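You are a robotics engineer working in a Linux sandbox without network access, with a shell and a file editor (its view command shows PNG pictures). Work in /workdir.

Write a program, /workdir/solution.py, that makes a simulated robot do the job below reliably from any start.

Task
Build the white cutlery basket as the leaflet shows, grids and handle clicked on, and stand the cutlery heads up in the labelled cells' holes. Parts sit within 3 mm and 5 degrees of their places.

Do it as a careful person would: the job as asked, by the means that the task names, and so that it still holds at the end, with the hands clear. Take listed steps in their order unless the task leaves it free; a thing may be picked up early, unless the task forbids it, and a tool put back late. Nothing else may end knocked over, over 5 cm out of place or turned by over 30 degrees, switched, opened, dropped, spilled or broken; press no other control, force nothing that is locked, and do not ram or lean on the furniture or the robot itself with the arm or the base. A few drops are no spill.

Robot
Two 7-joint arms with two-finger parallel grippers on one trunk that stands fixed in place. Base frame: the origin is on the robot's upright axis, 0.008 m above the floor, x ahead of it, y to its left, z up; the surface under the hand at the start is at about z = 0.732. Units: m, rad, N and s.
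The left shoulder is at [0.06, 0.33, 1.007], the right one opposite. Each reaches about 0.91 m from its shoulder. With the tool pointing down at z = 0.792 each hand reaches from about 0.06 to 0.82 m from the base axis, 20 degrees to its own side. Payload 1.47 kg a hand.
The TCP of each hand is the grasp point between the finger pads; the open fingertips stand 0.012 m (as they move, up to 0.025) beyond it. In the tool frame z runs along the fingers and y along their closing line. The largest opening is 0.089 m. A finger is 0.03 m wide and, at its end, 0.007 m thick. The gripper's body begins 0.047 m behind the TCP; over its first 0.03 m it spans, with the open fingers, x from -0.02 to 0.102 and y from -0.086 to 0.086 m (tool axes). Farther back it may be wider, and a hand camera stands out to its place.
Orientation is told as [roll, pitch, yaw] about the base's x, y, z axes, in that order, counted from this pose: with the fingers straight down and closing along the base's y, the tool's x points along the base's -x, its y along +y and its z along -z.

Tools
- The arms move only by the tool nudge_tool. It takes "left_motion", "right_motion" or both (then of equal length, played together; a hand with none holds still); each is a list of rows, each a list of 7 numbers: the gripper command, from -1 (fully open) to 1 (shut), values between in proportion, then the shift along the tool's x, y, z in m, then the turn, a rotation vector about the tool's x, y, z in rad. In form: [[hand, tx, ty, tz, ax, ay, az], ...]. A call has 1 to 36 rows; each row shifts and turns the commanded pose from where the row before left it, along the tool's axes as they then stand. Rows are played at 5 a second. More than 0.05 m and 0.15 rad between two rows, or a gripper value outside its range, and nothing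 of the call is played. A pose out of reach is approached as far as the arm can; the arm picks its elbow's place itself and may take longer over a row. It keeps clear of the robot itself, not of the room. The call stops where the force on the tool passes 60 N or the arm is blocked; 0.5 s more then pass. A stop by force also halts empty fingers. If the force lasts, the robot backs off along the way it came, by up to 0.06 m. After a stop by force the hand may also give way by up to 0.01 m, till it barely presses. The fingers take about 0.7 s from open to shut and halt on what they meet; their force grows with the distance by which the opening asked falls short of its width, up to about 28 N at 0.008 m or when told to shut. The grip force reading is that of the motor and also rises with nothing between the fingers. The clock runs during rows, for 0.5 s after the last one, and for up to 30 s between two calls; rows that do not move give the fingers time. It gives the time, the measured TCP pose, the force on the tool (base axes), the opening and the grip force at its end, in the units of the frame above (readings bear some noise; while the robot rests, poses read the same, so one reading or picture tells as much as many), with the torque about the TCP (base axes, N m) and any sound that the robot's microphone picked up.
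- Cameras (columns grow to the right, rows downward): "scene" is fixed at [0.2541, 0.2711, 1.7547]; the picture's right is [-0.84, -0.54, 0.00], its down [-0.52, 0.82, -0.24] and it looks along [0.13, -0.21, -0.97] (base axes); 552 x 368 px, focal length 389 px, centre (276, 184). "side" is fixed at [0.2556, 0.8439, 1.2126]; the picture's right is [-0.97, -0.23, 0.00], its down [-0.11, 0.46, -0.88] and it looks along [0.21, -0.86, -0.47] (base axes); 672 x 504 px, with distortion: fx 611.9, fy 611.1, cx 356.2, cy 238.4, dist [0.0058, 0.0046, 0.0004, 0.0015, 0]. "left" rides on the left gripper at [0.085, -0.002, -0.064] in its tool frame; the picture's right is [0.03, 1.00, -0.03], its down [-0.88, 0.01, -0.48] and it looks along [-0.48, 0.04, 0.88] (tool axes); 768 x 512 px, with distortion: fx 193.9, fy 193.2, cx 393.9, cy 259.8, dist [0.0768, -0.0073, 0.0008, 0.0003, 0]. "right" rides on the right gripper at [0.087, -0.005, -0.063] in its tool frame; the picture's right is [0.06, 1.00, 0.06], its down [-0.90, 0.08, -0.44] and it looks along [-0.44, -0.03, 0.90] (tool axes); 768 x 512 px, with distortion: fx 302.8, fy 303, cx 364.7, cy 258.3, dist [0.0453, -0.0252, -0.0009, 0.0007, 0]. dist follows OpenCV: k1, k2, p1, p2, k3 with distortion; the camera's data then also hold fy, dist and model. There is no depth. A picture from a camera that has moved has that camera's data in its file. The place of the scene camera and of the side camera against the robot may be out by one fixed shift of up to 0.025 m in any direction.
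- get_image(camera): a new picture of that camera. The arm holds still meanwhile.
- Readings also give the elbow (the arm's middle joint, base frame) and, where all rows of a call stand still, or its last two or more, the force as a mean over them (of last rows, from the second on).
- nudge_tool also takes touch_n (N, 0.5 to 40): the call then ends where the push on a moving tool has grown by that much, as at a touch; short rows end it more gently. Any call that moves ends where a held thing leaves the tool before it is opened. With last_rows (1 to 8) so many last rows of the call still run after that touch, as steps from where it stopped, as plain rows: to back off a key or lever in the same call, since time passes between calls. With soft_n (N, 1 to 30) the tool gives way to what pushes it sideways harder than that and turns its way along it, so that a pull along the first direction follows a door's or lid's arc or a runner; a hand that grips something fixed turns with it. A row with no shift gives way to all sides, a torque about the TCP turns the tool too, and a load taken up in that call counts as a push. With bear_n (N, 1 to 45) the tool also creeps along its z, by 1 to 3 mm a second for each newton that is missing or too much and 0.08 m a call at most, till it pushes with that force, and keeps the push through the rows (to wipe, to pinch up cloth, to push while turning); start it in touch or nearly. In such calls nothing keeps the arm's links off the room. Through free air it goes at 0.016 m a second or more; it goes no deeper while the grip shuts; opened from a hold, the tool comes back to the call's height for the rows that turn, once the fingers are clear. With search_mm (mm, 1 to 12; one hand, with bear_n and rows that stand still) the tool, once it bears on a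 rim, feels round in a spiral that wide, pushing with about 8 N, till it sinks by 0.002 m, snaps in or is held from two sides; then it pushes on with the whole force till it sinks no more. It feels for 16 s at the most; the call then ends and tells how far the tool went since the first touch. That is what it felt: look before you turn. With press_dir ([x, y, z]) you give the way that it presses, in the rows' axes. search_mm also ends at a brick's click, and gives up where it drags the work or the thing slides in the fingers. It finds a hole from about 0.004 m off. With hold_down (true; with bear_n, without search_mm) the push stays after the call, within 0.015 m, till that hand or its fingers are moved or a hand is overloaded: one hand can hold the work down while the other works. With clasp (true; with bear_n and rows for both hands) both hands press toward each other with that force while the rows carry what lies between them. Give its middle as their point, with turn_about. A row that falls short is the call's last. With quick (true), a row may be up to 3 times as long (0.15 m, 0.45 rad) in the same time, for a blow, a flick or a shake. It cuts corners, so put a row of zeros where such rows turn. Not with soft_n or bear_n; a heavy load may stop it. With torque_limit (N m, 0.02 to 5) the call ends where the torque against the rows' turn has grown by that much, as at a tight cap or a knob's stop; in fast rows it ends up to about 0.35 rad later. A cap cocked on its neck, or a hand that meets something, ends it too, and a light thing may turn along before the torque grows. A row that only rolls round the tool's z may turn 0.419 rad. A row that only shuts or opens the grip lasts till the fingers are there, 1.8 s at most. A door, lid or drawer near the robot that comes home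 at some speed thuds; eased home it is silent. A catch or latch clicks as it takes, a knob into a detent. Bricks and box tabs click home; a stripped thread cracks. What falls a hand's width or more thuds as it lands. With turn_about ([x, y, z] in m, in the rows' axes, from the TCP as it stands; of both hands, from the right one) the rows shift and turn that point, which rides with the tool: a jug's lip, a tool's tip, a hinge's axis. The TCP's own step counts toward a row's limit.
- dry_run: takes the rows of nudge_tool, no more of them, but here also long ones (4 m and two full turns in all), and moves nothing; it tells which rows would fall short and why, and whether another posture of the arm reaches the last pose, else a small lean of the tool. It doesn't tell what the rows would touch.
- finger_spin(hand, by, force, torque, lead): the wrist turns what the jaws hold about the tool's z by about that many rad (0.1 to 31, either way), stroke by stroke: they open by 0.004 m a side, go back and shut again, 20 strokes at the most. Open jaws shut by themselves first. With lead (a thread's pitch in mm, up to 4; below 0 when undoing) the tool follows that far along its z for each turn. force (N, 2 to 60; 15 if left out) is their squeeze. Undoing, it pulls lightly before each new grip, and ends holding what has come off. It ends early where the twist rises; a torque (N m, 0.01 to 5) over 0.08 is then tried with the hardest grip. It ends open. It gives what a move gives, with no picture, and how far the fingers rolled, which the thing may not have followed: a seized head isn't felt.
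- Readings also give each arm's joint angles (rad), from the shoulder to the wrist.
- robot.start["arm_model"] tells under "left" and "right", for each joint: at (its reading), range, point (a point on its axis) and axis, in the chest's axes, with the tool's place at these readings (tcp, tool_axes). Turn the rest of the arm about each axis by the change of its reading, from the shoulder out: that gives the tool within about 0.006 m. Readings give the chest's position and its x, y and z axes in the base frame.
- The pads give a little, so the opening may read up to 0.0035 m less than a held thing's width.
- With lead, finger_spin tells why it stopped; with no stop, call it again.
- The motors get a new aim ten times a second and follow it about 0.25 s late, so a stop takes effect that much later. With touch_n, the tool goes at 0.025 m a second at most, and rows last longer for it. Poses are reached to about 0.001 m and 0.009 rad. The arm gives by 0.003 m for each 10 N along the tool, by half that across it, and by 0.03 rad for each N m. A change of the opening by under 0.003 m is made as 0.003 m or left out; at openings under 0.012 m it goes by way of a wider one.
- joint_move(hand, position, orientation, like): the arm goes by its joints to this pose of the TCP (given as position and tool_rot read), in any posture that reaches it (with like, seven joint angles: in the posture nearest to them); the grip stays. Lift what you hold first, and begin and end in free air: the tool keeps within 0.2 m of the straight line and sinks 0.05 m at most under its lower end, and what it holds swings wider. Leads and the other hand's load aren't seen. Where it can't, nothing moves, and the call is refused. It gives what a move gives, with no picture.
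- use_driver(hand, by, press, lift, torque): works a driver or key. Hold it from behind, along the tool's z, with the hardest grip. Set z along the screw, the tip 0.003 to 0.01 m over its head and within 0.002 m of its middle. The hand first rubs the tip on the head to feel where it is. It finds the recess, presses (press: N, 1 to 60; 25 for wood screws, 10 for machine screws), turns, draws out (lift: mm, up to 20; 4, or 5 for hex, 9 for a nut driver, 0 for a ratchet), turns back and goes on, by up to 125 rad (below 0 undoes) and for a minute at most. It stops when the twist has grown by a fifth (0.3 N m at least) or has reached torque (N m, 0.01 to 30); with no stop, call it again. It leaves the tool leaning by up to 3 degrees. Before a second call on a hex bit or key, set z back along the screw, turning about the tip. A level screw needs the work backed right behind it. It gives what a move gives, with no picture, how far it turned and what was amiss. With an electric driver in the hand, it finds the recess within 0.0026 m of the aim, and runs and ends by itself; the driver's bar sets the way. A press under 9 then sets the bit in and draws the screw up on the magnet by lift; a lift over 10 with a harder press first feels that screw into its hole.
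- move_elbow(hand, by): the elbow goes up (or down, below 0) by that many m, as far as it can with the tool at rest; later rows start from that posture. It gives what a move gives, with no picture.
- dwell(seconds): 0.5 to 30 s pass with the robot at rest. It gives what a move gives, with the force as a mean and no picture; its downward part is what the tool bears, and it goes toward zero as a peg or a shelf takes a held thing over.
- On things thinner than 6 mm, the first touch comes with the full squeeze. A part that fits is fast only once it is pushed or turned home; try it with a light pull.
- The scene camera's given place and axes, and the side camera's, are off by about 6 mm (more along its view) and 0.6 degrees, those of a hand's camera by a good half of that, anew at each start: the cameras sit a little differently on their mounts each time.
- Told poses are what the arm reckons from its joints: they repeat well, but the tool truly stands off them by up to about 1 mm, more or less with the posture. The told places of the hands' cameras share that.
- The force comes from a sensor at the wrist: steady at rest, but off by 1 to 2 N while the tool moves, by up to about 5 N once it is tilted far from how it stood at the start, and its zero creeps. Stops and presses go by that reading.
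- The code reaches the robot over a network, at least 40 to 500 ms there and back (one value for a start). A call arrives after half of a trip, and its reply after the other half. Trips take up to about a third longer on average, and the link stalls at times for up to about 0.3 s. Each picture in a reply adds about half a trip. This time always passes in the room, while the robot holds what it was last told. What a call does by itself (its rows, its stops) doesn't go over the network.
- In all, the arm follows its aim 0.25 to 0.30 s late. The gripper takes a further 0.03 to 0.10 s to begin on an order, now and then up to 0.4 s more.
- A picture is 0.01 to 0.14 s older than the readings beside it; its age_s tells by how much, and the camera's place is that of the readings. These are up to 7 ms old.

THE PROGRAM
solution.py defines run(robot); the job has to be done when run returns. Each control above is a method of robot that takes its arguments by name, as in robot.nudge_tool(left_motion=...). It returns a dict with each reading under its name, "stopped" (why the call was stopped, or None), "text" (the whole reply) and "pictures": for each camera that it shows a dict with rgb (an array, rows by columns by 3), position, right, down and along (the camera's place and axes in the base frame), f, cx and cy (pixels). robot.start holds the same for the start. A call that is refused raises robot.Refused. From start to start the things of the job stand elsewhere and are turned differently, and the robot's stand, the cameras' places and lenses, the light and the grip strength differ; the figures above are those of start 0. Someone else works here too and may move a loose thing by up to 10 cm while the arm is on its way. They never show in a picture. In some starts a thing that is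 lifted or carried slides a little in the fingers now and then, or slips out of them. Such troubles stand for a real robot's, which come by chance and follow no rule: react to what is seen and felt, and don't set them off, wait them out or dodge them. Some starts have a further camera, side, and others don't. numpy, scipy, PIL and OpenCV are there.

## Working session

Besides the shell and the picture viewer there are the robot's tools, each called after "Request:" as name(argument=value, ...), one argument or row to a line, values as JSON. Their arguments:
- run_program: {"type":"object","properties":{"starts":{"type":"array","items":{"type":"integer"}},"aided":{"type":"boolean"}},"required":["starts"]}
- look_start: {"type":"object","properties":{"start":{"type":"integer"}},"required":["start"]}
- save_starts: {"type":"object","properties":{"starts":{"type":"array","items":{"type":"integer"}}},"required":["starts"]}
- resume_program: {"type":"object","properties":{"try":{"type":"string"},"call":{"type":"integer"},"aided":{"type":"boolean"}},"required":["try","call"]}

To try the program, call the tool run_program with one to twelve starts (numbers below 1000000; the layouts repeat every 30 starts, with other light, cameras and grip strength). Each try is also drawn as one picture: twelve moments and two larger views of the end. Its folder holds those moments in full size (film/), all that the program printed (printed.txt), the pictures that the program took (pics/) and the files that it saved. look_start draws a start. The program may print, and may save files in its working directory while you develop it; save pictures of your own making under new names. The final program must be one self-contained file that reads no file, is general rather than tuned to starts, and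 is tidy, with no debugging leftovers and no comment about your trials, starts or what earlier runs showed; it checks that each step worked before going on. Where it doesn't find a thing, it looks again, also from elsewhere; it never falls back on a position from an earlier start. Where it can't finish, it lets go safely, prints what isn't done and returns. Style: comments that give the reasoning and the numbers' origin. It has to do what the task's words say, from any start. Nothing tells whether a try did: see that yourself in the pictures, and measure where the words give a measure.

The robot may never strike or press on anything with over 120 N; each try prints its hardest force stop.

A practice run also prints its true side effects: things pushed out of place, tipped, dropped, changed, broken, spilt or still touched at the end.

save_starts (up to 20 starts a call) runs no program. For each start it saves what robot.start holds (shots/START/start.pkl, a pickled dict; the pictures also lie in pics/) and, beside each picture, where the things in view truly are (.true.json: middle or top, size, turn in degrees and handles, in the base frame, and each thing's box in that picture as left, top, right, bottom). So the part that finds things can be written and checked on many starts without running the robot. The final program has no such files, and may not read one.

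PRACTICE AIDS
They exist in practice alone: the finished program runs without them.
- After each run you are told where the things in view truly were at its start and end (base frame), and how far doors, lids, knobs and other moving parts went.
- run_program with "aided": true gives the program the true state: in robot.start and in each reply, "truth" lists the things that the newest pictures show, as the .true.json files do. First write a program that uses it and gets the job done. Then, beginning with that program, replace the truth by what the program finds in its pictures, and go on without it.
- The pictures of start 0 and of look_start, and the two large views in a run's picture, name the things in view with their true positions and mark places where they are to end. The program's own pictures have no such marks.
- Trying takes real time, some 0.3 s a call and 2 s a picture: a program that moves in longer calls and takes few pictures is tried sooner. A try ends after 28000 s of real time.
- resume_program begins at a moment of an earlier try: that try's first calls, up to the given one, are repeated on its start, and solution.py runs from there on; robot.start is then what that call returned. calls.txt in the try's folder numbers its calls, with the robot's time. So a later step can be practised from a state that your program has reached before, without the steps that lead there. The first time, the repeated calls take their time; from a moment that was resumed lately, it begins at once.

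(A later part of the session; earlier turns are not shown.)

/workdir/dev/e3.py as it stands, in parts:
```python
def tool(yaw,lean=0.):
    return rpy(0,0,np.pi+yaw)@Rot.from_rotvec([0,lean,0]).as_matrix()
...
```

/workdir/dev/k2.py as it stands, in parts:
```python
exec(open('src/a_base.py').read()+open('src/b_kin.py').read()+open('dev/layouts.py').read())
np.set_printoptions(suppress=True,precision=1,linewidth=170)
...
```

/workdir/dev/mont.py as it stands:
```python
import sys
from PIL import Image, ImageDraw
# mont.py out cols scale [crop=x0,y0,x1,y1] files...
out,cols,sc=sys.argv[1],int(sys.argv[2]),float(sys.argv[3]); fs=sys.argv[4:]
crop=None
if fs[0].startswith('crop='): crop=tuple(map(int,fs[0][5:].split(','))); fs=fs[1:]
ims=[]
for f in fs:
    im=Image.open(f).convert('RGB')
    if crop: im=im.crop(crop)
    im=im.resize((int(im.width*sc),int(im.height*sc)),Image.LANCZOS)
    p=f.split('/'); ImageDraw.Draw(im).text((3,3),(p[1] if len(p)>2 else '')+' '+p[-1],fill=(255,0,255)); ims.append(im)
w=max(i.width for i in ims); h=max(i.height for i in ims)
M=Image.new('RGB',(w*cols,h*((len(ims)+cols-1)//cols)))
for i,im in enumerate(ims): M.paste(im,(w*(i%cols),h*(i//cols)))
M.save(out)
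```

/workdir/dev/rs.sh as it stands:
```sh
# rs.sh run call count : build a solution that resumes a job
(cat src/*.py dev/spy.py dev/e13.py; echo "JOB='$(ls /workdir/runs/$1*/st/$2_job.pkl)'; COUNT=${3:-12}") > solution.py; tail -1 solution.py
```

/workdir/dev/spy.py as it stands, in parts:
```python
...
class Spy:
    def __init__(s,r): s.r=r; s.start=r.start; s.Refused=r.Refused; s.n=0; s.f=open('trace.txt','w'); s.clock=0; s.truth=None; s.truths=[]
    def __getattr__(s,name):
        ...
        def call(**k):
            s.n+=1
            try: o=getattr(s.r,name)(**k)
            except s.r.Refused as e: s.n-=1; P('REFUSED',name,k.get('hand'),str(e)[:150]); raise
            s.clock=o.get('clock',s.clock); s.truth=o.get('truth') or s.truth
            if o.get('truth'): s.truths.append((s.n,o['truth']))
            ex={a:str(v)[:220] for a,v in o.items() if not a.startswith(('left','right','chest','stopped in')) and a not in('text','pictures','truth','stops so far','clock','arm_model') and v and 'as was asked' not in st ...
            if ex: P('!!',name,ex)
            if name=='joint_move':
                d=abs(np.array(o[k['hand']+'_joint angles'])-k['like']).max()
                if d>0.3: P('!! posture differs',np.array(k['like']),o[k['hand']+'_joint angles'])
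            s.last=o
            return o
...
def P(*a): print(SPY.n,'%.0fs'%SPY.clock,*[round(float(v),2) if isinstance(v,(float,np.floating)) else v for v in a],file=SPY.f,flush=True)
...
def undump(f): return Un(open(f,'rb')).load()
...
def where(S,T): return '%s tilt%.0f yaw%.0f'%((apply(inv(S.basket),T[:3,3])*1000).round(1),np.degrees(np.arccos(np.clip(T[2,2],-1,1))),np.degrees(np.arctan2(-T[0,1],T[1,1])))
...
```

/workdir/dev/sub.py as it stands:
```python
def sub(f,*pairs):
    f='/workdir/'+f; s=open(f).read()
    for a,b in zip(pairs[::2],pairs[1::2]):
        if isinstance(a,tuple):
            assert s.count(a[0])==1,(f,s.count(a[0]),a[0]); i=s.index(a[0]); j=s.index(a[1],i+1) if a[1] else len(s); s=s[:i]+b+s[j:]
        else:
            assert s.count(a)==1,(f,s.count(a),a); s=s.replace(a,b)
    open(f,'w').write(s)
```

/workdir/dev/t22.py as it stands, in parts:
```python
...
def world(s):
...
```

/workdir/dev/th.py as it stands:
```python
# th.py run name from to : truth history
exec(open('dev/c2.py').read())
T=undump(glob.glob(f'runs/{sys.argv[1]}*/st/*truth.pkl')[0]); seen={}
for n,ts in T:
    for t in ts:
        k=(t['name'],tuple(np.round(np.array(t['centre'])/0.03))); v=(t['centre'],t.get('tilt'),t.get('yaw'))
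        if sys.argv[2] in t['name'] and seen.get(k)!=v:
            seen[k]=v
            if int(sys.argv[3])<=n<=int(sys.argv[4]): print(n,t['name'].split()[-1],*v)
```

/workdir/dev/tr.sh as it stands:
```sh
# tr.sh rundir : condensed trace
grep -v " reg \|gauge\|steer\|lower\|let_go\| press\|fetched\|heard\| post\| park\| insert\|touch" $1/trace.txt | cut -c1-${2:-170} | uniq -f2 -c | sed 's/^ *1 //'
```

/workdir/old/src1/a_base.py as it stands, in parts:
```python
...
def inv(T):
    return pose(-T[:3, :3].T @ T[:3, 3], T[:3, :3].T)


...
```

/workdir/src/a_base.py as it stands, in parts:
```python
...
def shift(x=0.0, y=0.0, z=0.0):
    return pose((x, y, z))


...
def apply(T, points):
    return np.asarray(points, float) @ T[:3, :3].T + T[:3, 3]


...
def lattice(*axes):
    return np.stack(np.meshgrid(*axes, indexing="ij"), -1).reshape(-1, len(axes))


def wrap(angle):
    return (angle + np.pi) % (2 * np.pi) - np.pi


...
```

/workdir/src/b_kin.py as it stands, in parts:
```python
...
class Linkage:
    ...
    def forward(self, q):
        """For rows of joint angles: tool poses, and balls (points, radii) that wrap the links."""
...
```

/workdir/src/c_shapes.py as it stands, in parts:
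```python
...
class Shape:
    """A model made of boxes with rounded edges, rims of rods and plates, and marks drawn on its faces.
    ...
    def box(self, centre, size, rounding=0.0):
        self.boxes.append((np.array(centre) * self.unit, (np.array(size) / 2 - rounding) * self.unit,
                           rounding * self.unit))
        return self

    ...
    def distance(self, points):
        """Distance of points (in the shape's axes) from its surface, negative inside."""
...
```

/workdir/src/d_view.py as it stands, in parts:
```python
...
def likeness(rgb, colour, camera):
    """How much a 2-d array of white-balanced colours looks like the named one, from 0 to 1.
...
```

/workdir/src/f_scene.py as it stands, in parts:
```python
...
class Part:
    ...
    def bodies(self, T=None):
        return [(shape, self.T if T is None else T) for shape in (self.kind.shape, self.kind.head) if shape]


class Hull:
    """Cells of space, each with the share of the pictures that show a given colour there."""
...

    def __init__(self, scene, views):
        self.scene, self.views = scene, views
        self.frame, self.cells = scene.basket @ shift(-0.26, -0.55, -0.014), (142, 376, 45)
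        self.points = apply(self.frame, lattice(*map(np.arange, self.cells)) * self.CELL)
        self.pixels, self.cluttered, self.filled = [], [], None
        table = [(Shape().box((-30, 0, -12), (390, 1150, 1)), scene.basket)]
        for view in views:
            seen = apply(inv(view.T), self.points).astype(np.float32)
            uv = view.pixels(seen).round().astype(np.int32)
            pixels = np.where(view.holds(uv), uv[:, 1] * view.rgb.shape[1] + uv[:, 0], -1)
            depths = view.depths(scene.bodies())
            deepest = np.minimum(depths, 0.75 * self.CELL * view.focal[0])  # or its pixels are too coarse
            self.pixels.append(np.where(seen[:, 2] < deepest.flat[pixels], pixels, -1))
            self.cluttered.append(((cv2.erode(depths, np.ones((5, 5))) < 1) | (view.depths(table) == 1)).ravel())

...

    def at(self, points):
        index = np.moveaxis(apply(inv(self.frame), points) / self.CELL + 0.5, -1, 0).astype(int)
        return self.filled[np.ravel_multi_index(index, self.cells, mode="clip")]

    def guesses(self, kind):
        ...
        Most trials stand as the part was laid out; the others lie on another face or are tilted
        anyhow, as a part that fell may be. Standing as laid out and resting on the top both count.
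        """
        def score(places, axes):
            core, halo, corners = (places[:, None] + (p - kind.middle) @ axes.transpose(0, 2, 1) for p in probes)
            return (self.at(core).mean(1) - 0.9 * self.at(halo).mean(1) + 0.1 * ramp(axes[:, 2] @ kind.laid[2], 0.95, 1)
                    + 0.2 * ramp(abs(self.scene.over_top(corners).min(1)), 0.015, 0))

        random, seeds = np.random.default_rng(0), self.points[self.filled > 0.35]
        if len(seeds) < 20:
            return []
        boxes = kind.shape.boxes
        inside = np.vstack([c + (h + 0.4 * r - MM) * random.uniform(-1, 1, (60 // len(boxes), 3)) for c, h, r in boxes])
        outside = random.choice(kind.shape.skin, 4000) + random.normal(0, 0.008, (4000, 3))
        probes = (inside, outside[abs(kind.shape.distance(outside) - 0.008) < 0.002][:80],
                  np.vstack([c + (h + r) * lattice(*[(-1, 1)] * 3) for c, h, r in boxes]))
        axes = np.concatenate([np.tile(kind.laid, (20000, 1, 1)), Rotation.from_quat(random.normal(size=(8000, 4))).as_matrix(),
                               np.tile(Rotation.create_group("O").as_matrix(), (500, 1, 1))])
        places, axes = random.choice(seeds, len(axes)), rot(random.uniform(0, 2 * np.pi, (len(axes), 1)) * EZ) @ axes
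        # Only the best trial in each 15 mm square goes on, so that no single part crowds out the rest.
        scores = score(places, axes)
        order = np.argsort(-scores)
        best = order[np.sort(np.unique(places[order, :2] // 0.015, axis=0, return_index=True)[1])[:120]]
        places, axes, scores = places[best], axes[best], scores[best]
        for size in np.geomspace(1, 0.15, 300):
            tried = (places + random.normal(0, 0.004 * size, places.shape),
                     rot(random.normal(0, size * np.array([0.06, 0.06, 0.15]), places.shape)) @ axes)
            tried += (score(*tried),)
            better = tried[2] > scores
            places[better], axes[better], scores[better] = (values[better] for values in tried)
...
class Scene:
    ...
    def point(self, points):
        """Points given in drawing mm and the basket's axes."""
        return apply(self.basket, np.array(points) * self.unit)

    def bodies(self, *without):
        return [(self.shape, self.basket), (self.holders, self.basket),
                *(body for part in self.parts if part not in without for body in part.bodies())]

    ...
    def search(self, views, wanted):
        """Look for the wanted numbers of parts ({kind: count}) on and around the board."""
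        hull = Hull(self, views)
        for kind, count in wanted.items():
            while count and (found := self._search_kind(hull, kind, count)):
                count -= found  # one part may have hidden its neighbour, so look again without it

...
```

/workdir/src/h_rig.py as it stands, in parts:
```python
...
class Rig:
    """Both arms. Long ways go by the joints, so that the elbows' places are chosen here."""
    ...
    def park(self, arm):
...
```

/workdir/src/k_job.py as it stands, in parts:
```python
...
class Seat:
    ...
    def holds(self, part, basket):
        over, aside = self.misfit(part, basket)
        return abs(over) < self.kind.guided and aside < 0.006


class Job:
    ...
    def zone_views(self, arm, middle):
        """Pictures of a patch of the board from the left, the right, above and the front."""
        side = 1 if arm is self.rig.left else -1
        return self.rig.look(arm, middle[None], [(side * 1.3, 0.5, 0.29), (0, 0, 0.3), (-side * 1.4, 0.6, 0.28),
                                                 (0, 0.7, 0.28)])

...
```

Request:
run_program(
  starts=[4,5,6,8,10,14,15,17,19,20],
  aided=true,
)

```text
start 4: the program ran to its end; ended at 1196 s after 615 calls; force stops 0; side effects: none; picture: runs/032_start4/film.png
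truly, at the start (base frame, m): grey divider middle [0.624, 0.245, 0.786], turned -79.0 degrees; grey divider middle [0.632, 0.203, 0.786], turned -79.0 degrees; blue fork middle [0.685, -0.133, 0.765], turned -79.0 degrees; blue fork middle [0.706, -0.24, 0.765], turned -79.0 degrees; red spoon middle [0.711, -0.276, 0.765], turned -79.0 degrees; red spoon middle [0.69, -0.169, 0.765], turned -79.0 degrees; yellow teaspoon middle [0.683, -0.208, 0.765], turned -79.0 degrees; yellow teaspoon middle [0.704, -0.315, 0.765], turned -79.0 degrees; teal grid middle [0.531, 0.24, 0.757], turned 124.0 degrees; teal grid middle [0.517, 0.03, 0.757], turned 67.0 degrees; teal grid middle [0.622, 0.346, 0.757], turned -73.0 degrees; teal handle middle [0.69, 0.311, 0.797], turned -69.0 degrees; white cutlery basket middle [0.71, 0.042, 0.789], turned -79.0 degrees; cutlery basket board middle [0.666, 0.033, 0.753], turned -79.0 degrees
truly, at the end (base frame, m): grey divider middle [0.712, -0.001, 0.79], turned -79.0 degrees; grey divider middle [0.695, 0.082, 0.79], turned -79.0 degrees; blue fork middle [0.692, 0.103, 0.844], turned -79.0 degrees; blue fork middle [0.683, 0.144, 0.844], turned -79.0 degrees; red spoon middle [0.698, 0.061, 0.842], turned -79.0 degrees; red spoon middle [0.707, 0.02, 0.842], turned -79.0 degrees; yellow teaspoon middle [0.716, -0.022, 0.827], turned -79.0 degrees; yellow teaspoon middle [0.723, -0.062, 0.827], turned -79.0 degrees; teal grid middle [0.72, -0.043, 0.832], turned 101.0 degrees; teal grid middle [0.687, 0.123, 0.832], turned -79.0 degrees; teal grid middle [0.704, 0.04, 0.832], turned -79.0 degrees; teal handle middle [0.736, 0.047, 0.844], turned -79.0 degrees
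The basket is built and the cutlery stands in it.

start 5: the program ran to its end; ended at 1667 s after 764 calls; force stops 0; side effects: none; picture: runs/032_start5/film.png
truly, at the start (base frame, m): grey divider middle [0.675, 0.257, 0.788], turned -97.0 degrees; grey divider middle [0.67, 0.213, 0.788], turned -97.0 degrees; blue fork middle [0.615, -0.131, 0.766], turned -97.0 degrees; blue fork middle [0.602, -0.242, 0.766], turned -97.0 degrees; red spoon middle [0.595, -0.278, 0.766], turned -97.0 degrees; red spoon middle [0.608, -0.168, 0.766], turned -97.0 degrees; yellow teaspoon middle [0.589, -0.203, 0.766], turned -97.0 degrees; yellow teaspoon middle [0.576, -0.314, 0.766], turned -97.0 degrees; teal grid middle [0.576, 0.345, 0.757], turned 43.0 degrees; teal grid middle [0.515, 0.215, 0.757], turned -95.0 degrees; teal grid middle [0.722, 0.39, 0.757], turned 157.0 degrees; teal handle middle [0.764, 0.309, 0.799], turned 160.0 degrees; white cutlery basket middle [0.695, 0.032, 0.79], turned -97.0 degrees; cutlery basket board middle [0.648, 0.037, 0.753], turned -97.0 degrees
truly, at the end (base frame, m): grey divider middle [0.683, -0.01, 0.792], turned -97.0 degrees; grey divider middle [0.693, 0.076, 0.792], turned -96.0 degrees; blue fork middle [0.7, 0.14, 0.847], turned -97.0 degrees; blue fork middle [0.696, 0.098, 0.847], turned -97.0 degrees; red spoon middle [0.686, 0.012, 0.845], turned -97.0 degrees; red spoon middle [0.689, 0.054, 0.845], turned -93.0 degrees; yellow teaspoon middle [0.679, -0.033, 0.83], turned -97.0 degrees; yellow teaspoon middle [0.674, -0.074, 0.83], turned -97.0 degrees; teal grid middle [0.688, 0.033, 0.835], turned 83.0 degrees; teal grid middle [0.677, -0.053, 0.835], turned 83.0 degrees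; teal grid middle [0.698, 0.119, 0.835], turned 83.0 degrees; teal handle middle [0.721, 0.029, 0.847], turned 83.0 degrees
Trying again: the grid left the left hand.
Trying again: the grid is not in its place.
Trying again: the grid is not in its place.
Trying again: the grid is not in its place.
The basket is built and the cutlery stands in it.

start 6: the program did not end by itself; ended at 102 s after 84 calls; force stops 0; side effects: none; picture: runs/032_start6/film.png
truly, at the start (base frame, m): grey divider middle [0.514, 0.272, 0.795], turned -90.0 degrees; grey divider middle [0.514, 0.228, 0.795], turned -90.0 degrees; blue fork middle [0.503, -0.119, 0.773], turned -90.0 degrees; blue fork middle [0.504, -0.23, 0.773], turned -90.0 degrees; red spoon middle [0.503, -0.267, 0.773], turned -90.0 degrees; red spoon middle [0.502, -0.156, 0.773], turned -90.0 degrees; yellow teaspoon middle [0.487, -0.193, 0.773], turned -90.0 degrees; yellow teaspoon middle [0.488, -0.304, 0.773], turned -90.0 degrees; teal grid middle [0.451, 0.321, 0.765], turned -49.0 degrees; teal grid middle [0.395, 0.067, 0.765], turned 159.0 degrees; teal grid middle [0.555, 0.41, 0.765], turned 32.0 degrees; teal handle middle [0.62, 0.342, 0.806], turned 152.0 degrees; white cutlery basket middle [0.562, 0.052, 0.798], turned -90.0 degrees; cutlery basket board middle [0.515, 0.052, 0.761], turned -90.0 degrees; basket leaflet middle [0.814, 0.124, 0.877], turned -83.0 degrees
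truly, at the end (base frame, m): grey divider middle [0.514, 0.272, 0.795], turned -90.0 degrees; grey divider middle [0.514, 0.228, 0.795], turned -90.0 degrees; blue fork middle [0.503, -0.119, 0.773], turned -90.0 degrees; blue fork middle [0.504, -0.23, 0.773], turned -90.0 degrees; red spoon middle [0.503, -0.267, 0.773], turned -90.0 degrees; red spoon middle [0.502, -0.156, 0.773], turned -90.0 degrees; yellow teaspoon middle [0.487, -0.193, 0.773], turned -90.0 degrees; yellow teaspoon middle [0.488, -0.304, 0.773], turned -90.0 degrees; teal grid middle [0.451, 0.321, 0.765], turned -49.0 degrees; teal grid middle [0.395, 0.067, 0.765], turned 159.0 degrees; teal grid middle [0.555, 0.41, 0.765], turned 32.0 degrees; teal handle middle [0.62, 0.342, 0.806], turned 152.0 degrees

start 8: the program ran to its end; ended at 1120 s after 530 calls; force stops 0; side effects: none; picture: runs/032_start8/film.png
truly, at the start (base frame, m): grey divider middle [0.435, 0.181, 0.783], turned -94.0 degrees; grey divider middle [0.432, 0.14, 0.783], turned -94.0 degrees; blue fork middle [0.396, -0.191, 0.762], turned -94.0 degrees; blue fork middle [0.389, -0.297, 0.762], turned -94.0 degrees; red spoon middle [0.384, -0.332, 0.762], turned -94.0 degrees; red spoon middle [0.392, -0.226, 0.762], turned -94.0 degrees; yellow teaspoon middle [0.375, -0.261, 0.762], turned -94.0 degrees; yellow teaspoon middle [0.367, -0.367, 0.762], turned -94.0 degrees; teal grid middle [0.364, 0.314, 0.754], turned -175.0 degrees; teal grid middle [0.29, 0.119, 0.754], turned -66.0 degrees; teal grid middle [0.471, 0.289, 0.754], turned 166.0 degrees; teal handle middle [0.525, 0.224, 0.793], turned -179.0 degrees; white cutlery basket middle [0.464, -0.032, 0.785], turned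 -94.0 degrees; cutlery basket board middle [0.42, -0.029, 0.75], turned -94.0 degrees
truly, at the end (base frame, m): grey divider middle [0.455, -0.074, 0.786], turned 86.0 degrees; grey divider middle [0.461, 0.009, 0.786], turned 86.0 degrees; blue fork middle [0.466, 0.07, 0.839], turned -94.0 degrees; blue fork middle [0.463, 0.029, 0.839], turned -94.0 degrees; red spoon middle [0.456, -0.052, 0.837], turned -94.0 degrees; red spoon middle [0.459, -0.012, 0.837], turned -94.0 degrees; yellow teaspoon middle [0.45, -0.134, 0.823], turned -94.0 degrees; yellow teaspoon middle [0.454, -0.097, 0.823], turned -94.0 degrees; teal grid middle [0.458, -0.032, 0.828], turned -94.0 degrees; teal grid middle [0.464, 0.05, 0.828], turned -94.0 degrees; teal grid middle [0.452, -0.115, 0.828], turned 86.0 degrees; teal handle middle [0.49, -0.034, 0.839], turned -94.0 degrees; white cutlery basket middle [0.465, -0.033, 0.785], turned -94.0 degrees; cutlery basket board middle [0.42, -0.029, 0.75], turned -94.0 degrees
The basket is built and the cutlery stands in it.

start 10: the program ran to its end; ended at 1111 s after 543 calls; force stops 0; side effects: none; picture: runs/032_start10/film.png
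truly, at the start (base frame, m): grey divider middle [0.519, 0.19, 0.786], turned -94.0 degrees; grey divider middle [0.516, 0.146, 0.786], turned -94.0 degrees; blue fork middle [0.476, -0.198, 0.764], turned -94.0 degrees; blue fork middle [0.467, -0.309, 0.764], turned -94.0 degrees; red spoon middle [0.462, -0.346, 0.764], turned -94.0 degrees; red spoon middle [0.471, -0.235, 0.764], turned -94.0 degrees; yellow teaspoon middle [0.443, -0.269, 0.764], turned -94.0 degrees; yellow teaspoon middle [0.445, -0.381, 0.764], turned -94.0 degrees; teal grid middle [0.396, 0.272, 0.756], turned -139.0 degrees; teal grid middle [0.417, 0.103, 0.756], turned 124.0 degrees; teal grid middle [0.508, 0.329, 0.756], turned -114.0 degrees; teal handle middle [0.625, 0.213, 0.797], turned 116.0 degrees; white cutlery basket middle [0.548, -0.033, 0.789], turned -94.0 degrees; cutlery basket board middle [0.502, -0.03, 0.752], turned -94.0 degrees
truly, at the end (base frame, m): grey divider middle [0.538, -0.077, 0.79], turned 86.0 degrees; grey divider middle [0.545, 0.009, 0.79], turned -94.0 degrees; blue fork middle [0.548, 0.031, 0.845], turned -94.0 degrees; blue fork middle [0.551, 0.071, 0.845], turned -95.0 degrees; red spoon middle [0.539, -0.053, 0.843], turned -95.0 degrees; red spoon middle [0.543, -0.013, 0.843], turned -94.0 degrees; yellow teaspoon middle [0.533, -0.141, 0.828], turned -95.0 degrees; yellow teaspoon middle [0.536, -0.098, 0.828], turned -95.0 degrees; teal grid middle [0.541, -0.033, 0.833], turned 86.0 degrees; teal grid middle [0.548, 0.052, 0.833], turned -94.0 degrees; teal grid middle [0.535, -0.119, 0.833], turned -95.0 degrees; teal handle middle [0.575, -0.036, 0.845], turned -94.0 degrees; white cutlery basket middle [0.549, -0.034,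 0.789], turned -95.0 degrees; cutlery basket board middle [0.502, -0.03, 0.752], turned -94.0 degrees
The basket is built and the cutlery stands in it.

start 14: the program did not end by itself; ended at 86 s after 60 calls; force stops 0; side effects: none; picture: runs/032_start14/film.png
truly, at the start (base frame, m): grey divider middle [0.609, 0.168, 0.799], turned -80.0 degrees; grey divider middle [0.617, 0.126, 0.799], turned -80.0 degrees; blue fork middle [0.662, -0.21, 0.778], turned -80.0 degrees; blue fork middle [0.681, -0.317, 0.778], turned -80.0 degrees; red spoon middle [0.685, -0.352, 0.778], turned -80.0 degrees; red spoon middle [0.666, -0.246, 0.778], turned -80.0 degrees; yellow teaspoon middle [0.658, -0.284, 0.778], turned -80.0 degrees; yellow teaspoon middle [0.677, -0.39, 0.778], turned -80.0 degrees; teal grid middle [0.503, 0.01, 0.77], turned -91.0 degrees; teal grid middle [0.444, 0.267, 0.77], turned -26.0 degrees; teal grid middle [0.598, 0.283, 0.77], turned 6.0 degrees; teal handle middle [0.716, 0.218, 0.81], turned -71.0 degrees
truly, at the end (base frame, m): grey divider middle [0.609, 0.168, 0.799], turned -80.0 degrees; grey divider middle [0.617, 0.126, 0.799], turned -80.0 degrees; blue fork middle [0.662, -0.21, 0.778], turned -80.0 degrees; blue fork middle [0.681, -0.317, 0.778], turned -80.0 degrees; red spoon middle [0.685, -0.352, 0.778], turned -80.0 degrees; red spoon middle [0.666, -0.246, 0.778], turned -80.0 degrees; yellow teaspoon middle [0.658, -0.284, 0.778], turned -80.0 degrees; yellow teaspoon middle [0.677, -0.39, 0.778], turned -80.0 degrees; teal grid middle [0.503, 0.01, 0.77], turned -91.0 degrees; teal grid middle [0.444, 0.267, 0.77], turned -26.0 degrees; teal grid middle [0.598, 0.283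, 0.77], turned 6.0 degrees; teal handle middle [0.716, 0.218, 0.81], turned -71.0 degrees

start 15: the program ran to its end; ended at 1355 s after 692 calls; force stops 0; side effects: none; picture: runs/032_start15/film.png
truly, at the start (base frame, m): grey divider middle [0.53, 0.212, 0.789], turned -95.0 degrees; grey divider middle [0.526, 0.17, 0.789], turned -95.0 degrees; blue fork middle [0.484, -0.161, 0.768], turned -95.0 degrees; blue fork middle [0.474, -0.267, 0.768], turned -95.0 degrees; red spoon middle [0.469, -0.302, 0.768], turned -95.0 degrees; red spoon middle [0.479, -0.196, 0.768], turned -95.0 degrees; yellow teaspoon middle [0.452, -0.229, 0.768], turned -96.0 degrees; yellow teaspoon middle [0.452, -0.336, 0.768], turned -95.0 degrees; teal grid middle [0.371, 0.258, 0.756], turned -91.0 degrees; teal grid middle [0.381, 0.157, 0.76], turned -59.0 degrees; teal grid middle [0.554, 0.31, 0.76], turned -69.0 degrees; teal handle middle [0.641, 0.229, 0.8], turned -163.0 degrees; white cutlery basket middle [0.555, -0.003, 0.791], turned -95.0 degrees; cutlery basket board middle [0.511, 0.001, 0.756], turned -95.0 degrees
truly, at the end (base frame, m): grey divider middle [0.554, 0.066, 0.787], turned 172.0 degrees; grey divider middle [0.552, 0.038, 0.793], turned 85.0 degrees; blue fork middle [0.484, -0.161, 0.768], turned -95.0 degrees; blue fork middle [0.474, -0.267, 0.768], turned -95.0 degrees; red spoon middle [0.469, -0.302, 0.768], turned -95.0 degrees; red spoon middle [0.479, -0.196, 0.768], turned -95.0 degrees; yellow teaspoon middle [0.452, -0.229, 0.768], turned -96.0 degrees; yellow teaspoon middle [0.452, -0.336, 0.768], turned -95.0 degrees; teal grid middle [0.371, 0.258, 0.756], turned -91.0 degrees; teal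 grid middle [0.381, 0.157, 0.76], turned -59.0 degrees; teal grid middle [0.554, 0.31, 0.76], turned -69.0 degrees; teal handle middle [0.641, 0.229, 0.8], turned -163.0 degrees; white cutlery basket middle [0.555, -0.003, 0.791], turned -95.0 degrees; cutlery basket board middle [0.511, 0.001, 0.756], turned -95.0 degrees
Trying again: the divider left the left hand.
Trying again: no divider was found.
Trying again: the divider is no longer where it was.
Trying again: no divider was found.
Trying again: no divider was found.
Trying again: the divider is no longer where it was.
Trying again: the divider is no longer where it was.
Not done: the divider is no longer where it was; not fitted: divider, grid, grid, grid, handle, fork, fork, spoon, spoon, teaspoon, teaspoon.

start 17: the program ran to its end; ended at 1584 s after 741 calls; force stops 0; side effects: none; picture: runs/032_start17/film.png
truly, at the start (base frame, m): grey divider middle [0.412, 0.224, 0.779], turned -89.0 degrees; grey divider middle [0.413, 0.182, 0.779], turned -89.0 degrees; blue fork middle [0.408, -0.155, 0.758], turned -89.0 degrees; blue fork middle [0.41, -0.262, 0.758], turned -89.0 degrees; red spoon middle [0.409, -0.298, 0.758], turned -89.0 degrees; red spoon middle [0.407, -0.191, 0.758], turned -89.0 degrees; yellow teaspoon middle [0.393, -0.227, 0.758], turned -89.0 degrees; yellow teaspoon middle [0.382, -0.346, 0.758], turned -82.0 degrees; teal grid middle [0.273, 0.362, 0.75], turned -23.0 degrees; teal grid middle [0.298, 0.079, 0.75], turned -80.0 degrees; teal grid middle [0.435, 0.361, 0.75], turned -35.0 degrees; teal handle middle [0.5, 0.288, 0.79], turned 4.0 degrees; white cutlery basket middle [0.462, 0.012, 0.782], turned -89.0 degrees; cutlery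 basket board middle [0.417, 0.011, 0.746], turned -89.0 degrees; basket leaflet middle [0.73, 0.043, 0.863], turned -85.0 degrees
truly, at the end (base frame, m): grey divider middle [0.456, -0.031, 0.783], turned 91.0 degrees; grey divider middle [0.454, 0.053, 0.783], turned 92.0 degrees; blue fork middle [0.454, 0.115, 0.836], turned -89.0 degrees; blue fork middle [0.455, 0.074, 0.836], turned -89.0 degrees; red spoon middle [0.455, -0.009, 0.834], turned -89.0 degrees; red spoon middle [0.456, 0.032, 0.834], turned -88.0 degrees; yellow teaspoon middle [0.456, -0.092, 0.82], turned -89.0 degrees; yellow teaspoon middle [0.456, -0.051, 0.82], turned -89.0 degrees; teal grid middle [0.457, -0.072, 0.825], turned -89.0 degrees; teal grid middle [0.453, 0.095, 0.825], turned 91.0 degrees; teal grid middle [0.455, 0.011, 0.825], turned -89.0 degrees; teal handle middle [0.487, 0.012, 0.836], turned 91.0 degrees; white cutlery basket middle [0.462, 0.011, 0.782], turned -89.0 degrees; cutlery basket board middle [0.417, 0.011, 0.746], turned -89.0 degrees
Trying again: the basket is no longer where it was.
Not done: a teaspoon stands askew in its hole.

start 19: the program ran to its end; ended at 1130 s after 564 calls; force stops 0; side effects: none; picture: runs/032_start19/film.png
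truly, at the start (base frame, m): grey divider middle [0.409, 0.254, 0.786], turned -83.0 degrees; grey divider middle [0.414, 0.211, 0.786], turned -83.0 degrees; blue fork middle [0.44, -0.131, 0.765], turned -83.0 degrees; blue fork middle [0.452, -0.24, 0.765], turned -83.0 degrees; red spoon middle [0.455, -0.276, 0.765], turned -83.0 degrees; red spoon middle [0.442, -0.167, 0.765], turned -83.0 degrees; yellow teaspoon middle [0.432, -0.205, 0.765], turned -83.0 degrees; yellow teaspoon middle [0.444, -0.314, 0.765], turned -83.0 degrees; teal grid middle [0.273, 0.352, 0.757], turned -85.0 degrees; teal grid middle [0.295, 0.175, 0.757], turned -80.0 degrees; teal grid middle [0.409, 0.316, 0.757], turned -153.0 degrees; teal handle middle [0.505, 0.306, 0.797], turned -97.0 degrees; white cutlery basket middle [0.479, 0.043, 0.789], turned -83.0 degrees; cutlery basket board middle [0.434, 0.038, 0.753], turned -83.0 degrees; basket leaflet middle [0.762, 0.071, 0.869], turned -80.0 degrees
truly, at the end (base frame, m): grey divider middle [0.476, 0.0, 0.79], turned 97.0 degrees; grey divider middle [0.467, 0.084, 0.79], turned -83.0 degrees; blue fork middle [0.46, 0.147, 0.845], turned -83.0 degrees; blue fork middle [0.466, 0.106, 0.845], turned -84.0 degrees; red spoon middle [0.471, 0.063, 0.843], turned -84.0 degrees; red spoon middle [0.475, 0.024, 0.843], turned -83.0 degrees; yellow teaspoon middle [0.485, -0.061, 0.828], turned -83.0 degrees; yellow teaspoon middle [0.479, -0.023, 0.828], turned -83.0 degrees; teal grid middle [0.481, -0.042, 0.833], turned -83.0 degrees; teal grid middle [0.472, 0.042, 0.833], turned 96.0 degrees; teal grid middle [0.462, 0.127, 0.833], turned 96.0 degrees; teal handle middle [0.504, 0.046, 0.845], turned -83.0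 degrees; white cutlery basket middle [0.479, 0.043, 0.789], turned -83.0 degrees; cutlery basket board middle [0.434, 0.038, 0.753], turned -83.0 degrees
The basket is built and the cutlery stands in it.

start 20: the program did not end by itself; ended at 95 s after 63 calls; force stops 0; side effects: none; picture: runs/032_start20/film.png
truly, at the start (base frame, m): grey divider middle [0.599, 0.248, 0.798], turned -84.0 degrees; grey divider middle [0.604, 0.204, 0.798], turned -84.0 degrees; blue fork middle [0.63, -0.146, 0.776], turned -84.0 degrees; blue fork middle [0.642, -0.258, 0.776], turned -84.0 degrees; red spoon middle [0.644, -0.295, 0.776], turned -84.0 degrees; red spoon middle [0.632, -0.184, 0.776], turned -84.0 degrees; yellow teaspoon middle [0.621, -0.223, 0.776], turned -84.0 degrees; yellow teaspoon middle [0.633, -0.334, 0.776], turned -84.0 degrees; teal grid middle [0.445, 0.387, 0.768], turned 26.0 degrees; teal grid middle [0.469, 0.217, 0.768], turned 37.0 degrees; teal grid middle [0.605, 0.313, 0.768], turned -74.0 degrees; teal handle middle [0.691, 0.317, 0.809], turned -21.0 degrees; white cutlery basket middle [0.67, 0.032, 0.801], turned -84.0 degrees; cutlery basket board middle [0.624, 0.027, 0.764], turned -84.0 degrees
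truly, at the end (base frame, m): grey divider middle [0.599, 0.248, 0.798], turned -84.0 degrees; grey divider middle [0.604, 0.204, 0.798], turned -84.0 degrees; blue fork middle [0.63, -0.146, 0.776], turned -84.0 degrees; blue fork middle [0.642, -0.258, 0.776], turned -84.0 degrees; red spoon middle [0.644, -0.295, 0.776], turned -84.0 degrees; red spoon middle [0.632, -0.184, 0.776], turned -84.0 degrees; yellow teaspoon middle [0.621, -0.223, 0.776], turned -84.0 degrees; yellow teaspoon middle [0.633, -0.334, 0.776], turned -84.0 degrees; teal grid middle [0.445, 0.387, 0.768], turned 26.0 degrees; teal grid middle [0.469, 0.217, 0.768], turned 37.0 degrees; teal grid middle [0.605, 0.313, 0.768], turned -74.0 degrees; teal handle middle [0.691, 0.317, 0.809], turned -21.0 degrees
```

```bash
cd /workdir; for s in 6 14 20; do echo == $s; cut -c1-150 runs/032_start$s/trace.txt | uniq -c | tail -5; cat runs/032_start$s/printed.txt; ls runs/032_start$s/st; done; free -m; cat /sys/fs/cgroup/memory.max /sys/fs/cgroup/memory.peak /sys/fs/cgroup/memory.events 2>/dev/null; df -h /workdir | tail -1; du -sh runs
```

```text
== 6
      1 65 86s REFUSED joint_move left it found no way there; nothing moved
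      1 67 89s REFUSED joint_move left it found no way there; nothing moved
      1 69 91s REFUSED joint_move left it found no way there; nothing moved
      1 74 98s  park left
      1 76 102s calib 8 10 [554.42  51.79 756.33] k 1.0199 0.98 cpu 10.19
076_calib.pkl
076_search.pkl
== 14
      1 30 40s  park right
      1 58 81s  park left
      1 60 86s calib 8 10 [683.44 -37.61 760.69] k 0.9953 0.98 cpu 10.4
060_calib.pkl
060_search.pkl
== 20
      1 30 45s  park right
      1 59 88s  park left
      1 63 95s calib 8 10 [662.95  30.69 758.38] k 1.0332 0.98 cpu 9.86
063_calib.pkl
063_search.pkl
               total        used        free      shared  buff/cache   available
Mem:            3984         370        2829          13        1020        3614
Swap:              0           0           0
/dev/vda        252G  7.2G   75G   9% /
5.4G	runs
```

```bash
cd /workdir && dmesg 2>/dev/null | grep -i -E 'killed process' | tail -3 | cut -c1-200; cat > dev/t49.py <<'E'
exec(open('dev/c2.py').read()); import resource
mem=lambda:resource.getrusage(resource.RUSAGE_SELF).ru_maxrss//1024
for f in sys.argv[1:]:
    S,V,w=undump(f); m=mem(); t=time.time(); S.search(V,w); print(m,'->',mem(),'MB',len(S.parts),'%.1fs'%(time.time()-t))
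E
python3 dev/t49.py runs/032_start6/st/076_search.pkl; grep -c REFUSED runs/032_start*/trace.txt | tr '\n' ' '; grep REFUSED runs/032_start6/trace.txt | uniq -c | cut -c1-60
```

```text
168 -> 813 MB 12 11.9s
runs/032_start10/trace.txt:4 runs/032_start14/trace.txt:0 runs/032_start15/trace.txt:36 runs/032_start17/trace.txt:52 runs/032_start19/trace.txt:9 runs/032_start20/trace.txt:0 runs/032_start4/trace.txt:24 runs/032_start5/trace.txt:1 runs/032_start6/trace.txt:8 runs/032_start8/trace.txt:3       1 29 39s REFUSED joint_move right it found no way ther
      1 31 42s REFUSED joint_move right it found no way ther
      1 33 44s REFUSED joint_move right it found no way ther
      1 35 46s REFUSED joint_move right it found no way ther
      1 63 83s REFUSED joint_move left it found no way there
      1 65 86s REFUSED joint_move left it found no way there
      1 67 89s REFUSED joint_move left it found no way there
      1 69 91s REFUSED joint_move left it found no way there
```

```bash
cd /workdir && PYTHONPATH=dev python3 - <<'E'
from sub import sub
sub('src/f_scene.py',('    def __init__(self, scene, views):','    def at(self'),'''    def __init__(self, scene, views, colours):
        self.scene, self.views, self.filled = scene, views, None
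        self.frame, self.cells = scene.basket @ shift(-0.26, -0.55, -0.014), (142, 376, 45)
        self.points = in_batches(lambda index: apply(self.frame, index * self.CELL).astype(np.float32),
                                 lattice(*(np.arange(count, dtype=np.int16) for count in self.cells)))
        tallies = {colour: np.zeros((2, len(self.points)), np.float16) for colour in colours}
        for view in views:
            self._vote(view, tallies)
        self.shares = {colour: (votes / np.maximum(voters, 2.5)) ** 2 for colour, (votes, voters) in tallies.items()}

    def _vote(self, view, tallies):
        def pixel_numbers(points):
            seen = apply(inv(view.T), points).astype(np.float32)
            uv = view.pixels(seen).round().astype(np.int32)
            numbers = np.where(view.holds(uv), uv[:, 1] * view.rgb.shape[1] + uv[:, 0], -1)
            return np.where(seen[:, 2] < deepest.flat[numbers], numbers, -1)

        depths, table = view.depths(self.scene.bodies()), Shape().box((-30, 0, -12), (390, 1150, 1))
        deepest = np.minimum(depths, 0.75 * self.CELL * view.focal[0])  # or its pixels are too coarse
        bare = (cv2.erode(depths, np.ones((5, 5))) == 1) & (view.depths([(table, self.scene.basket)]) < 1)
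        pixels = in_batches(pixel_numbers, self.points)
        cells, pixels = np.flatnonzero(pixels >= 0), pixels[pixels >= 0]
        for colour, (votes, voters) in tallies.items():
            like = likeness(cv2.GaussianBlur(view.rgb, (0, 0), 0.7) * view.camera.gain, colour, view.camera)
            like = cv2.morphologyEx(like, cv2.MORPH_CLOSE, np.ones((5, 5)))  # over slits and meshes
            # Grey is like shaded white and yellow like wood: only a bare top sets them off.
            counts = bare.ravel()[pixels] if colour in ("grey", "yellow") else True
            votes[cells] += like.ravel()[pixels] * counts
            voters[cells] += counts

    def fill(self, colour):
        """Take in a colour, except in and next to the things that are known already."""
        self.filled = self.shares[colour].astype(np.float32)
        cells = np.flatnonzero(self.filled > 0.2)
        for shape, T in self.scene.bodies():
            self.filled[cells[shape.distance(apply(inv(T), self.points[cells])) < self.CELL]] = 0.2

''','scores = score(places, axes)\n        order','scores = in_batches(score, places, axes)\n        order',
'self.points[self.filled > 0.35]','self.points[self.filled > 0.35].astype(float)',
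'hull = Hull(self, views)','hull = Hull(self, views, {kind.shape.colour for kind in wanted})')
sub('src/a_base.py','def wrap(angle)','''def in_batches(function, *arrays):
    """Apply a function to long arrays piece by piece, to save memory."""
    return np.concatenate([function(*batch) for batch in zip(*(np.array_split(array, 40) for array in arrays))])


def wrap(angle)''')
sub('dev/spy.py',"P('REFUSED',name,k.get('hand'),str(e)[:150])","P('REFUSED',name,k.get('hand'),str(e)[:150].replace('it found no way there; nothing moved',''),np.array(k.get('like',0)),np.array(k.get('position',0)))")
E
python3 dev/t49.py runs/032_start{6,14,20}/st/*_search.pkl
cat > dev/t50.py <<'E'
W2=1; exec(open('dev/t29.py').read())
for s in map(int,sys.argv[1:]):
    rig,S,seats=world(s); j=Job.__new__(Job); j.rig=rig; N=[0]; S.parts=[]
    for a in rig.arms: rig.park(a)
    Rig.picture=lambda r,a:print(a.name,a.joints,a.tool[:3,3],a.linkage.forward(a.joints)[1][0][[0,4]].ravel())
    for arm,side in((rig.right,-1),(rig.left,1)): j.zone_views(arm,S.point([-50,side*260,20])); rig.park(arm)
E
python3 dev/t50.py 6
```

```text
168 -> 291 MB 12 11.4s
291 -> 296 MB 12 11.3s
296 -> 301 MB 12 11.5s
right [ 0.82 -0.15  0.03  2.35 -0.73  1.11  1.16] [ 0.41 -0.12  0.95] [ 0.07 -0.32  1.3   0.28 -0.08  1.16]
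right [ 0.37 -0.47 -0.02  2.52 -0.16  0.81  0.44] [ 0.44 -0.21  0.99] [-0.02 -0.36  1.29  0.3  -0.25  1.2 ]
right [-0.29 -0.48  0.02  2.75  0.96  0.85 -0.84] [ 0.42 -0.32  0.93] [-0.02 -0.3   1.29  0.28 -0.39  1.13]
right [-0.47 -1.31  1.05  2.89  1.2   0.86 -0.34] [ 0.38 -0.21  0.94] [-0.17 -0.16  1.11  0.18 -0.19  1.1 ]
left [ 0.64 -0.41 -0.03  2.62 -0.81  0.98  1.02] [0.41 0.23 0.94] [0.01 0.37 1.3  0.27 0.19 1.15]
left [ 0.06 -0.57 -0.02  2.61 -0.03  0.8   0.06] [0.43 0.32 0.98] [-0.05  0.34  1.28  0.29  0.32  1.2 ]
left [-0.55 -0.3  -0.05  2.59  0.85  1.02 -1.04] [0.42 0.42 0.92] [0.03 0.31 1.3  0.28 0.49 1.13]
left [-0.7  -1.32  0.89  3.    1.28  0.93 -0.76] [0.38 0.32 0.93] [-0.12  0.12  1.11  0.2   0.27  1.11]
```

```bash
cd /workdir && bash dev/tr.sh runs/032_start15 150 | grep -v REFUSED | head -32; python3 dev/th.py 032_start15 divider 70 140 | uniq -f1 | head -30
```

```text
74 121s calib 8 10 [548.28  -2.06 751.39] k 0.9800 0.98 cpu 34.39
74 121s search 18 {'grid': 3, 'handle': 1, 'fork': 2, 'spoon': 2, 'teaspoon': 2, 'divider': 2} -> 12 cpu 13.35
74 121s PLAN divider left cost 0.0 at [-37.6 169.3   0.1] tilt1 yaw175 open 31.92 to [ 0.  41.5  3.6] tilt0 yaw-5 h 0.0 cpu 0.18
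100 179s PLAN divider left cost 0.0 at [-37.2 211.5   0.2] tilt1 yaw175 open 31.92 to [  0.  -41.5   3.6] tilt0 yaw-5 h 0.0 cpu 0.16
115 212s !! joint_move {'stopped': 'stopped (left hand): the held thing left the tool; the commanded pose is now the measured one', 'stopped (left han
116 214s TROUBLE the divider left the left hand teal 91:50; grey 78:44/79:60/71:72;
129 237s search 4 {'divider': 1} -> 11 cpu 2.96
141 262s search 4 {'divider': 1} -> 11 cpu 3.33
163 307s search 4 {'divider': 1} -> 11 cpu 3.91
175 335s search 4 {'divider': 1} -> 11 cpu 3.54
187 361s search 4 {'divider': 1} -> 11 cpu 2.42
199 385s search 4 {'divider': 1} -> 11 cpu 3.39
199 385s TROUBLE no divider was found grey 47:25/39:55/41:55; grey 4:108/3:74/7:121;
211 410s search 4 {'divider': 1} -> 11 cpu 2.95
231 451s search 4 {'divider': 1} -> 11 cpu 3.29
243 477s search 4 {'divider': 1} -> 11 cpu 3.99
255 502s search 4 {'divider': 1} -> 11 cpu 2.77
267 527s search 4 {'divider': 1} -> 12 cpu 1.87
267 527s PLAN none 1 cpu 1.36
267 527s PLAN divider left cost 3.42 at [-182.6   24.3    8.7] tilt89 yaw85 open 102.87 to [-122.5   37.4    2. ] tilt90 yaw-5 h 0.0 cpu 0.59
278 556s TROUBLE the divider is no longer where it was grey 0:63; grey 18:62;
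291 580s search 3 {'divider': 1} -> 11 cpu 2.19
303 605s search 4 {'divider': 1} -> 11 cpu 2.62
325 647s search 4 {'divider': 1} -> 11 cpu 2.63
337 672s search 4 {'divider': 1} -> 11 cpu 3.41
349 697s search 4 {'divider': 1} -> 11 cpu 2.44
361 722s search 4 {'divider': 1} -> 11 cpu 3.59
361 722s TROUBLE no divider was found grey 0:22/6:50/14:85/11:93; grey 39:25/28:51/10:85/65:51;
373 748s search 4 {'divider': 1} -> 11 cpu 2.6
393 787s search 4 {'divider': 1} -> 11 cpu 2.82
405 813s search 4 {'divider': 1} -> 11 cpu 4.6
417 839s search 4 {'divider': 1} -> 11 cpu 2.34
87 divider [0.526, 0.17, 0.789] 2 -94.0
88 divider [0.526, 0.17, 0.814] 1 -94.0
89 divider [0.526, 0.17, 0.904] 1 -94.0
90 divider [0.552, 0.04, 0.904] 0 85.0
92 divider [0.552, 0.039, 0.877] 0 85.0
93 divider [0.552, 0.039, 0.878] 0 85.0
95 divider [0.551, 0.039, 0.873] 0 84.0
96 divider [0.551, 0.038, 0.849] 0 84.0
97 divider [0.552, 0.038, 0.793] 0 84.0
98 divider [0.553, 0.038, 0.793] 0 84.0
99 divider [0.553, 0.038, 0.793] 0 85.0
113 divider [0.529, 0.211, 0.799] 2 -95.0
114 divider [0.529, 0.212, 0.889] 2 -95.0
115 divider [0.554, 0.066, 0.787] 32 172.0
115 divider [0.552, 0.038, 0.793] 0 85.0
```

```bash
cd /workdir && python3 dev/mont.py v/a.png 2 0.8 $(ls runs/032_start15/im/* | awk -F'im/' '{split($2,a,"_"); if (a[1]>=116 && a[1]<=129) print}'); bash dev/tr.sh runs/032_start5 150 | grep -v REFUSED | sed -n 5,34p
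```

```text
112 210s PLAN grid left cost 0.0 at [ -7.2 359.4   0.1] tilt0 yaw67 open 68.91 to [ 0.  86.6 77. ] tilt0 yaw-7 h 0.0 cpu 0.15
152 292s locate grid [-0.3  0.3  0.4] [-0.2  0.3  0.1] 90:181/92:146 ('true', 0, 0) cpu 0.2
152 292s  finish left 0.0 0 cpu 0.03
167 326s push_home grid True
169 326s locate grid [-0.   0.4 -0.1] [ 0.3 -0.2  0. ] 83:177/95:135 ('true', 0, 0) cpu 0.22
169 326s PLAN grid left cost 0.31 at [-148.6  297.1   -0.1] tilt0 yaw133 open 80.91 to [ 0.  0. 77.] tilt0 yaw-7 h 0.0 cpu 0.87
183 360s !! nudge_tool {'stopped': 'stopped in row 7 (left hand): the held thing left the tool; the commanded pose is now the measured one'}
183 360s TROUBLE the grid left the left hand teal 91:54; teal 93:175/97:198/97:198;
198 389s search 4 {'grid': 1} -> 12 cpu 1.55
198 389s PLAN grid left cost 0.31 at [-148.1  298.2    0.4] tilt1 yaw133 open 80.91 to [ 0.  0. 77.] tilt0 yaw173 h 0.0 cpu 0.78
238 470s locate grid [-0.3  0.1  1.3] [-0.1  0.1  0.2] 90:147/81:156 ('true', 0, 0) cpu 0.24
238 470s  finish left 0.21 0 cpu 0.05
255 510s push_home grid True
257 510s locate grid [ 0.1 -0.1 -0.1] [-0.1 -0.1  0.1] 83:157/92:129 ('true', 0, 0) cpu 0.23
257 510s PLAN grid left cost 0.63 at [-193.1  160.8   -0. ] tilt1 yaw175 open 80.91 to [  0.  -86.6  77. ] tilt0 yaw-7 h 0.0 cpu 0.72
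297 596s locate grid [-0.1  0.   1.2] [-0.3 -0.1 -0.2] 88:136/85:161 ('true', 0, 0) cpu 0.23
297 596s  finish right 0.0 0 cpu 0.03
324 659s push_home grid False
324 659s TROUBLE the grid is not in its place teal 88:136/85:161; teal 88:136/84:161;
339 689s search 4 {'grid': 1} -> 12 cpu 3.01
341 689s locate grid [-0.2  0.2  1.2] [-0.2  0.1 -0.2] 89:135/87:135 ('true', 0, 0) cpu 0.25
341 689s  finish right 0.0 0 cpu 0.03
366 750s push_home grid False
366 750s TROUBLE the grid is not in its place teal 89:135/87:135; teal 89:135/87:135;
381 779s search 4 {'grid': 1} -> 12 cpu 4.34
383 779s locate grid [-0.2  0.4  1.3] [-0.1  0.1 -0.3] 87:134/82:135 ('true', 0, 0) cpu 0.25
383 779s  finish right 0.0 0 cpu 0.03
408 841s push_home grid False
408 841s TROUBLE the grid is not in its place teal 87:134/82:135; teal 87:134/81:135;
423 870s search 4 {'grid': 1} -> 11 cpu 5.94
```

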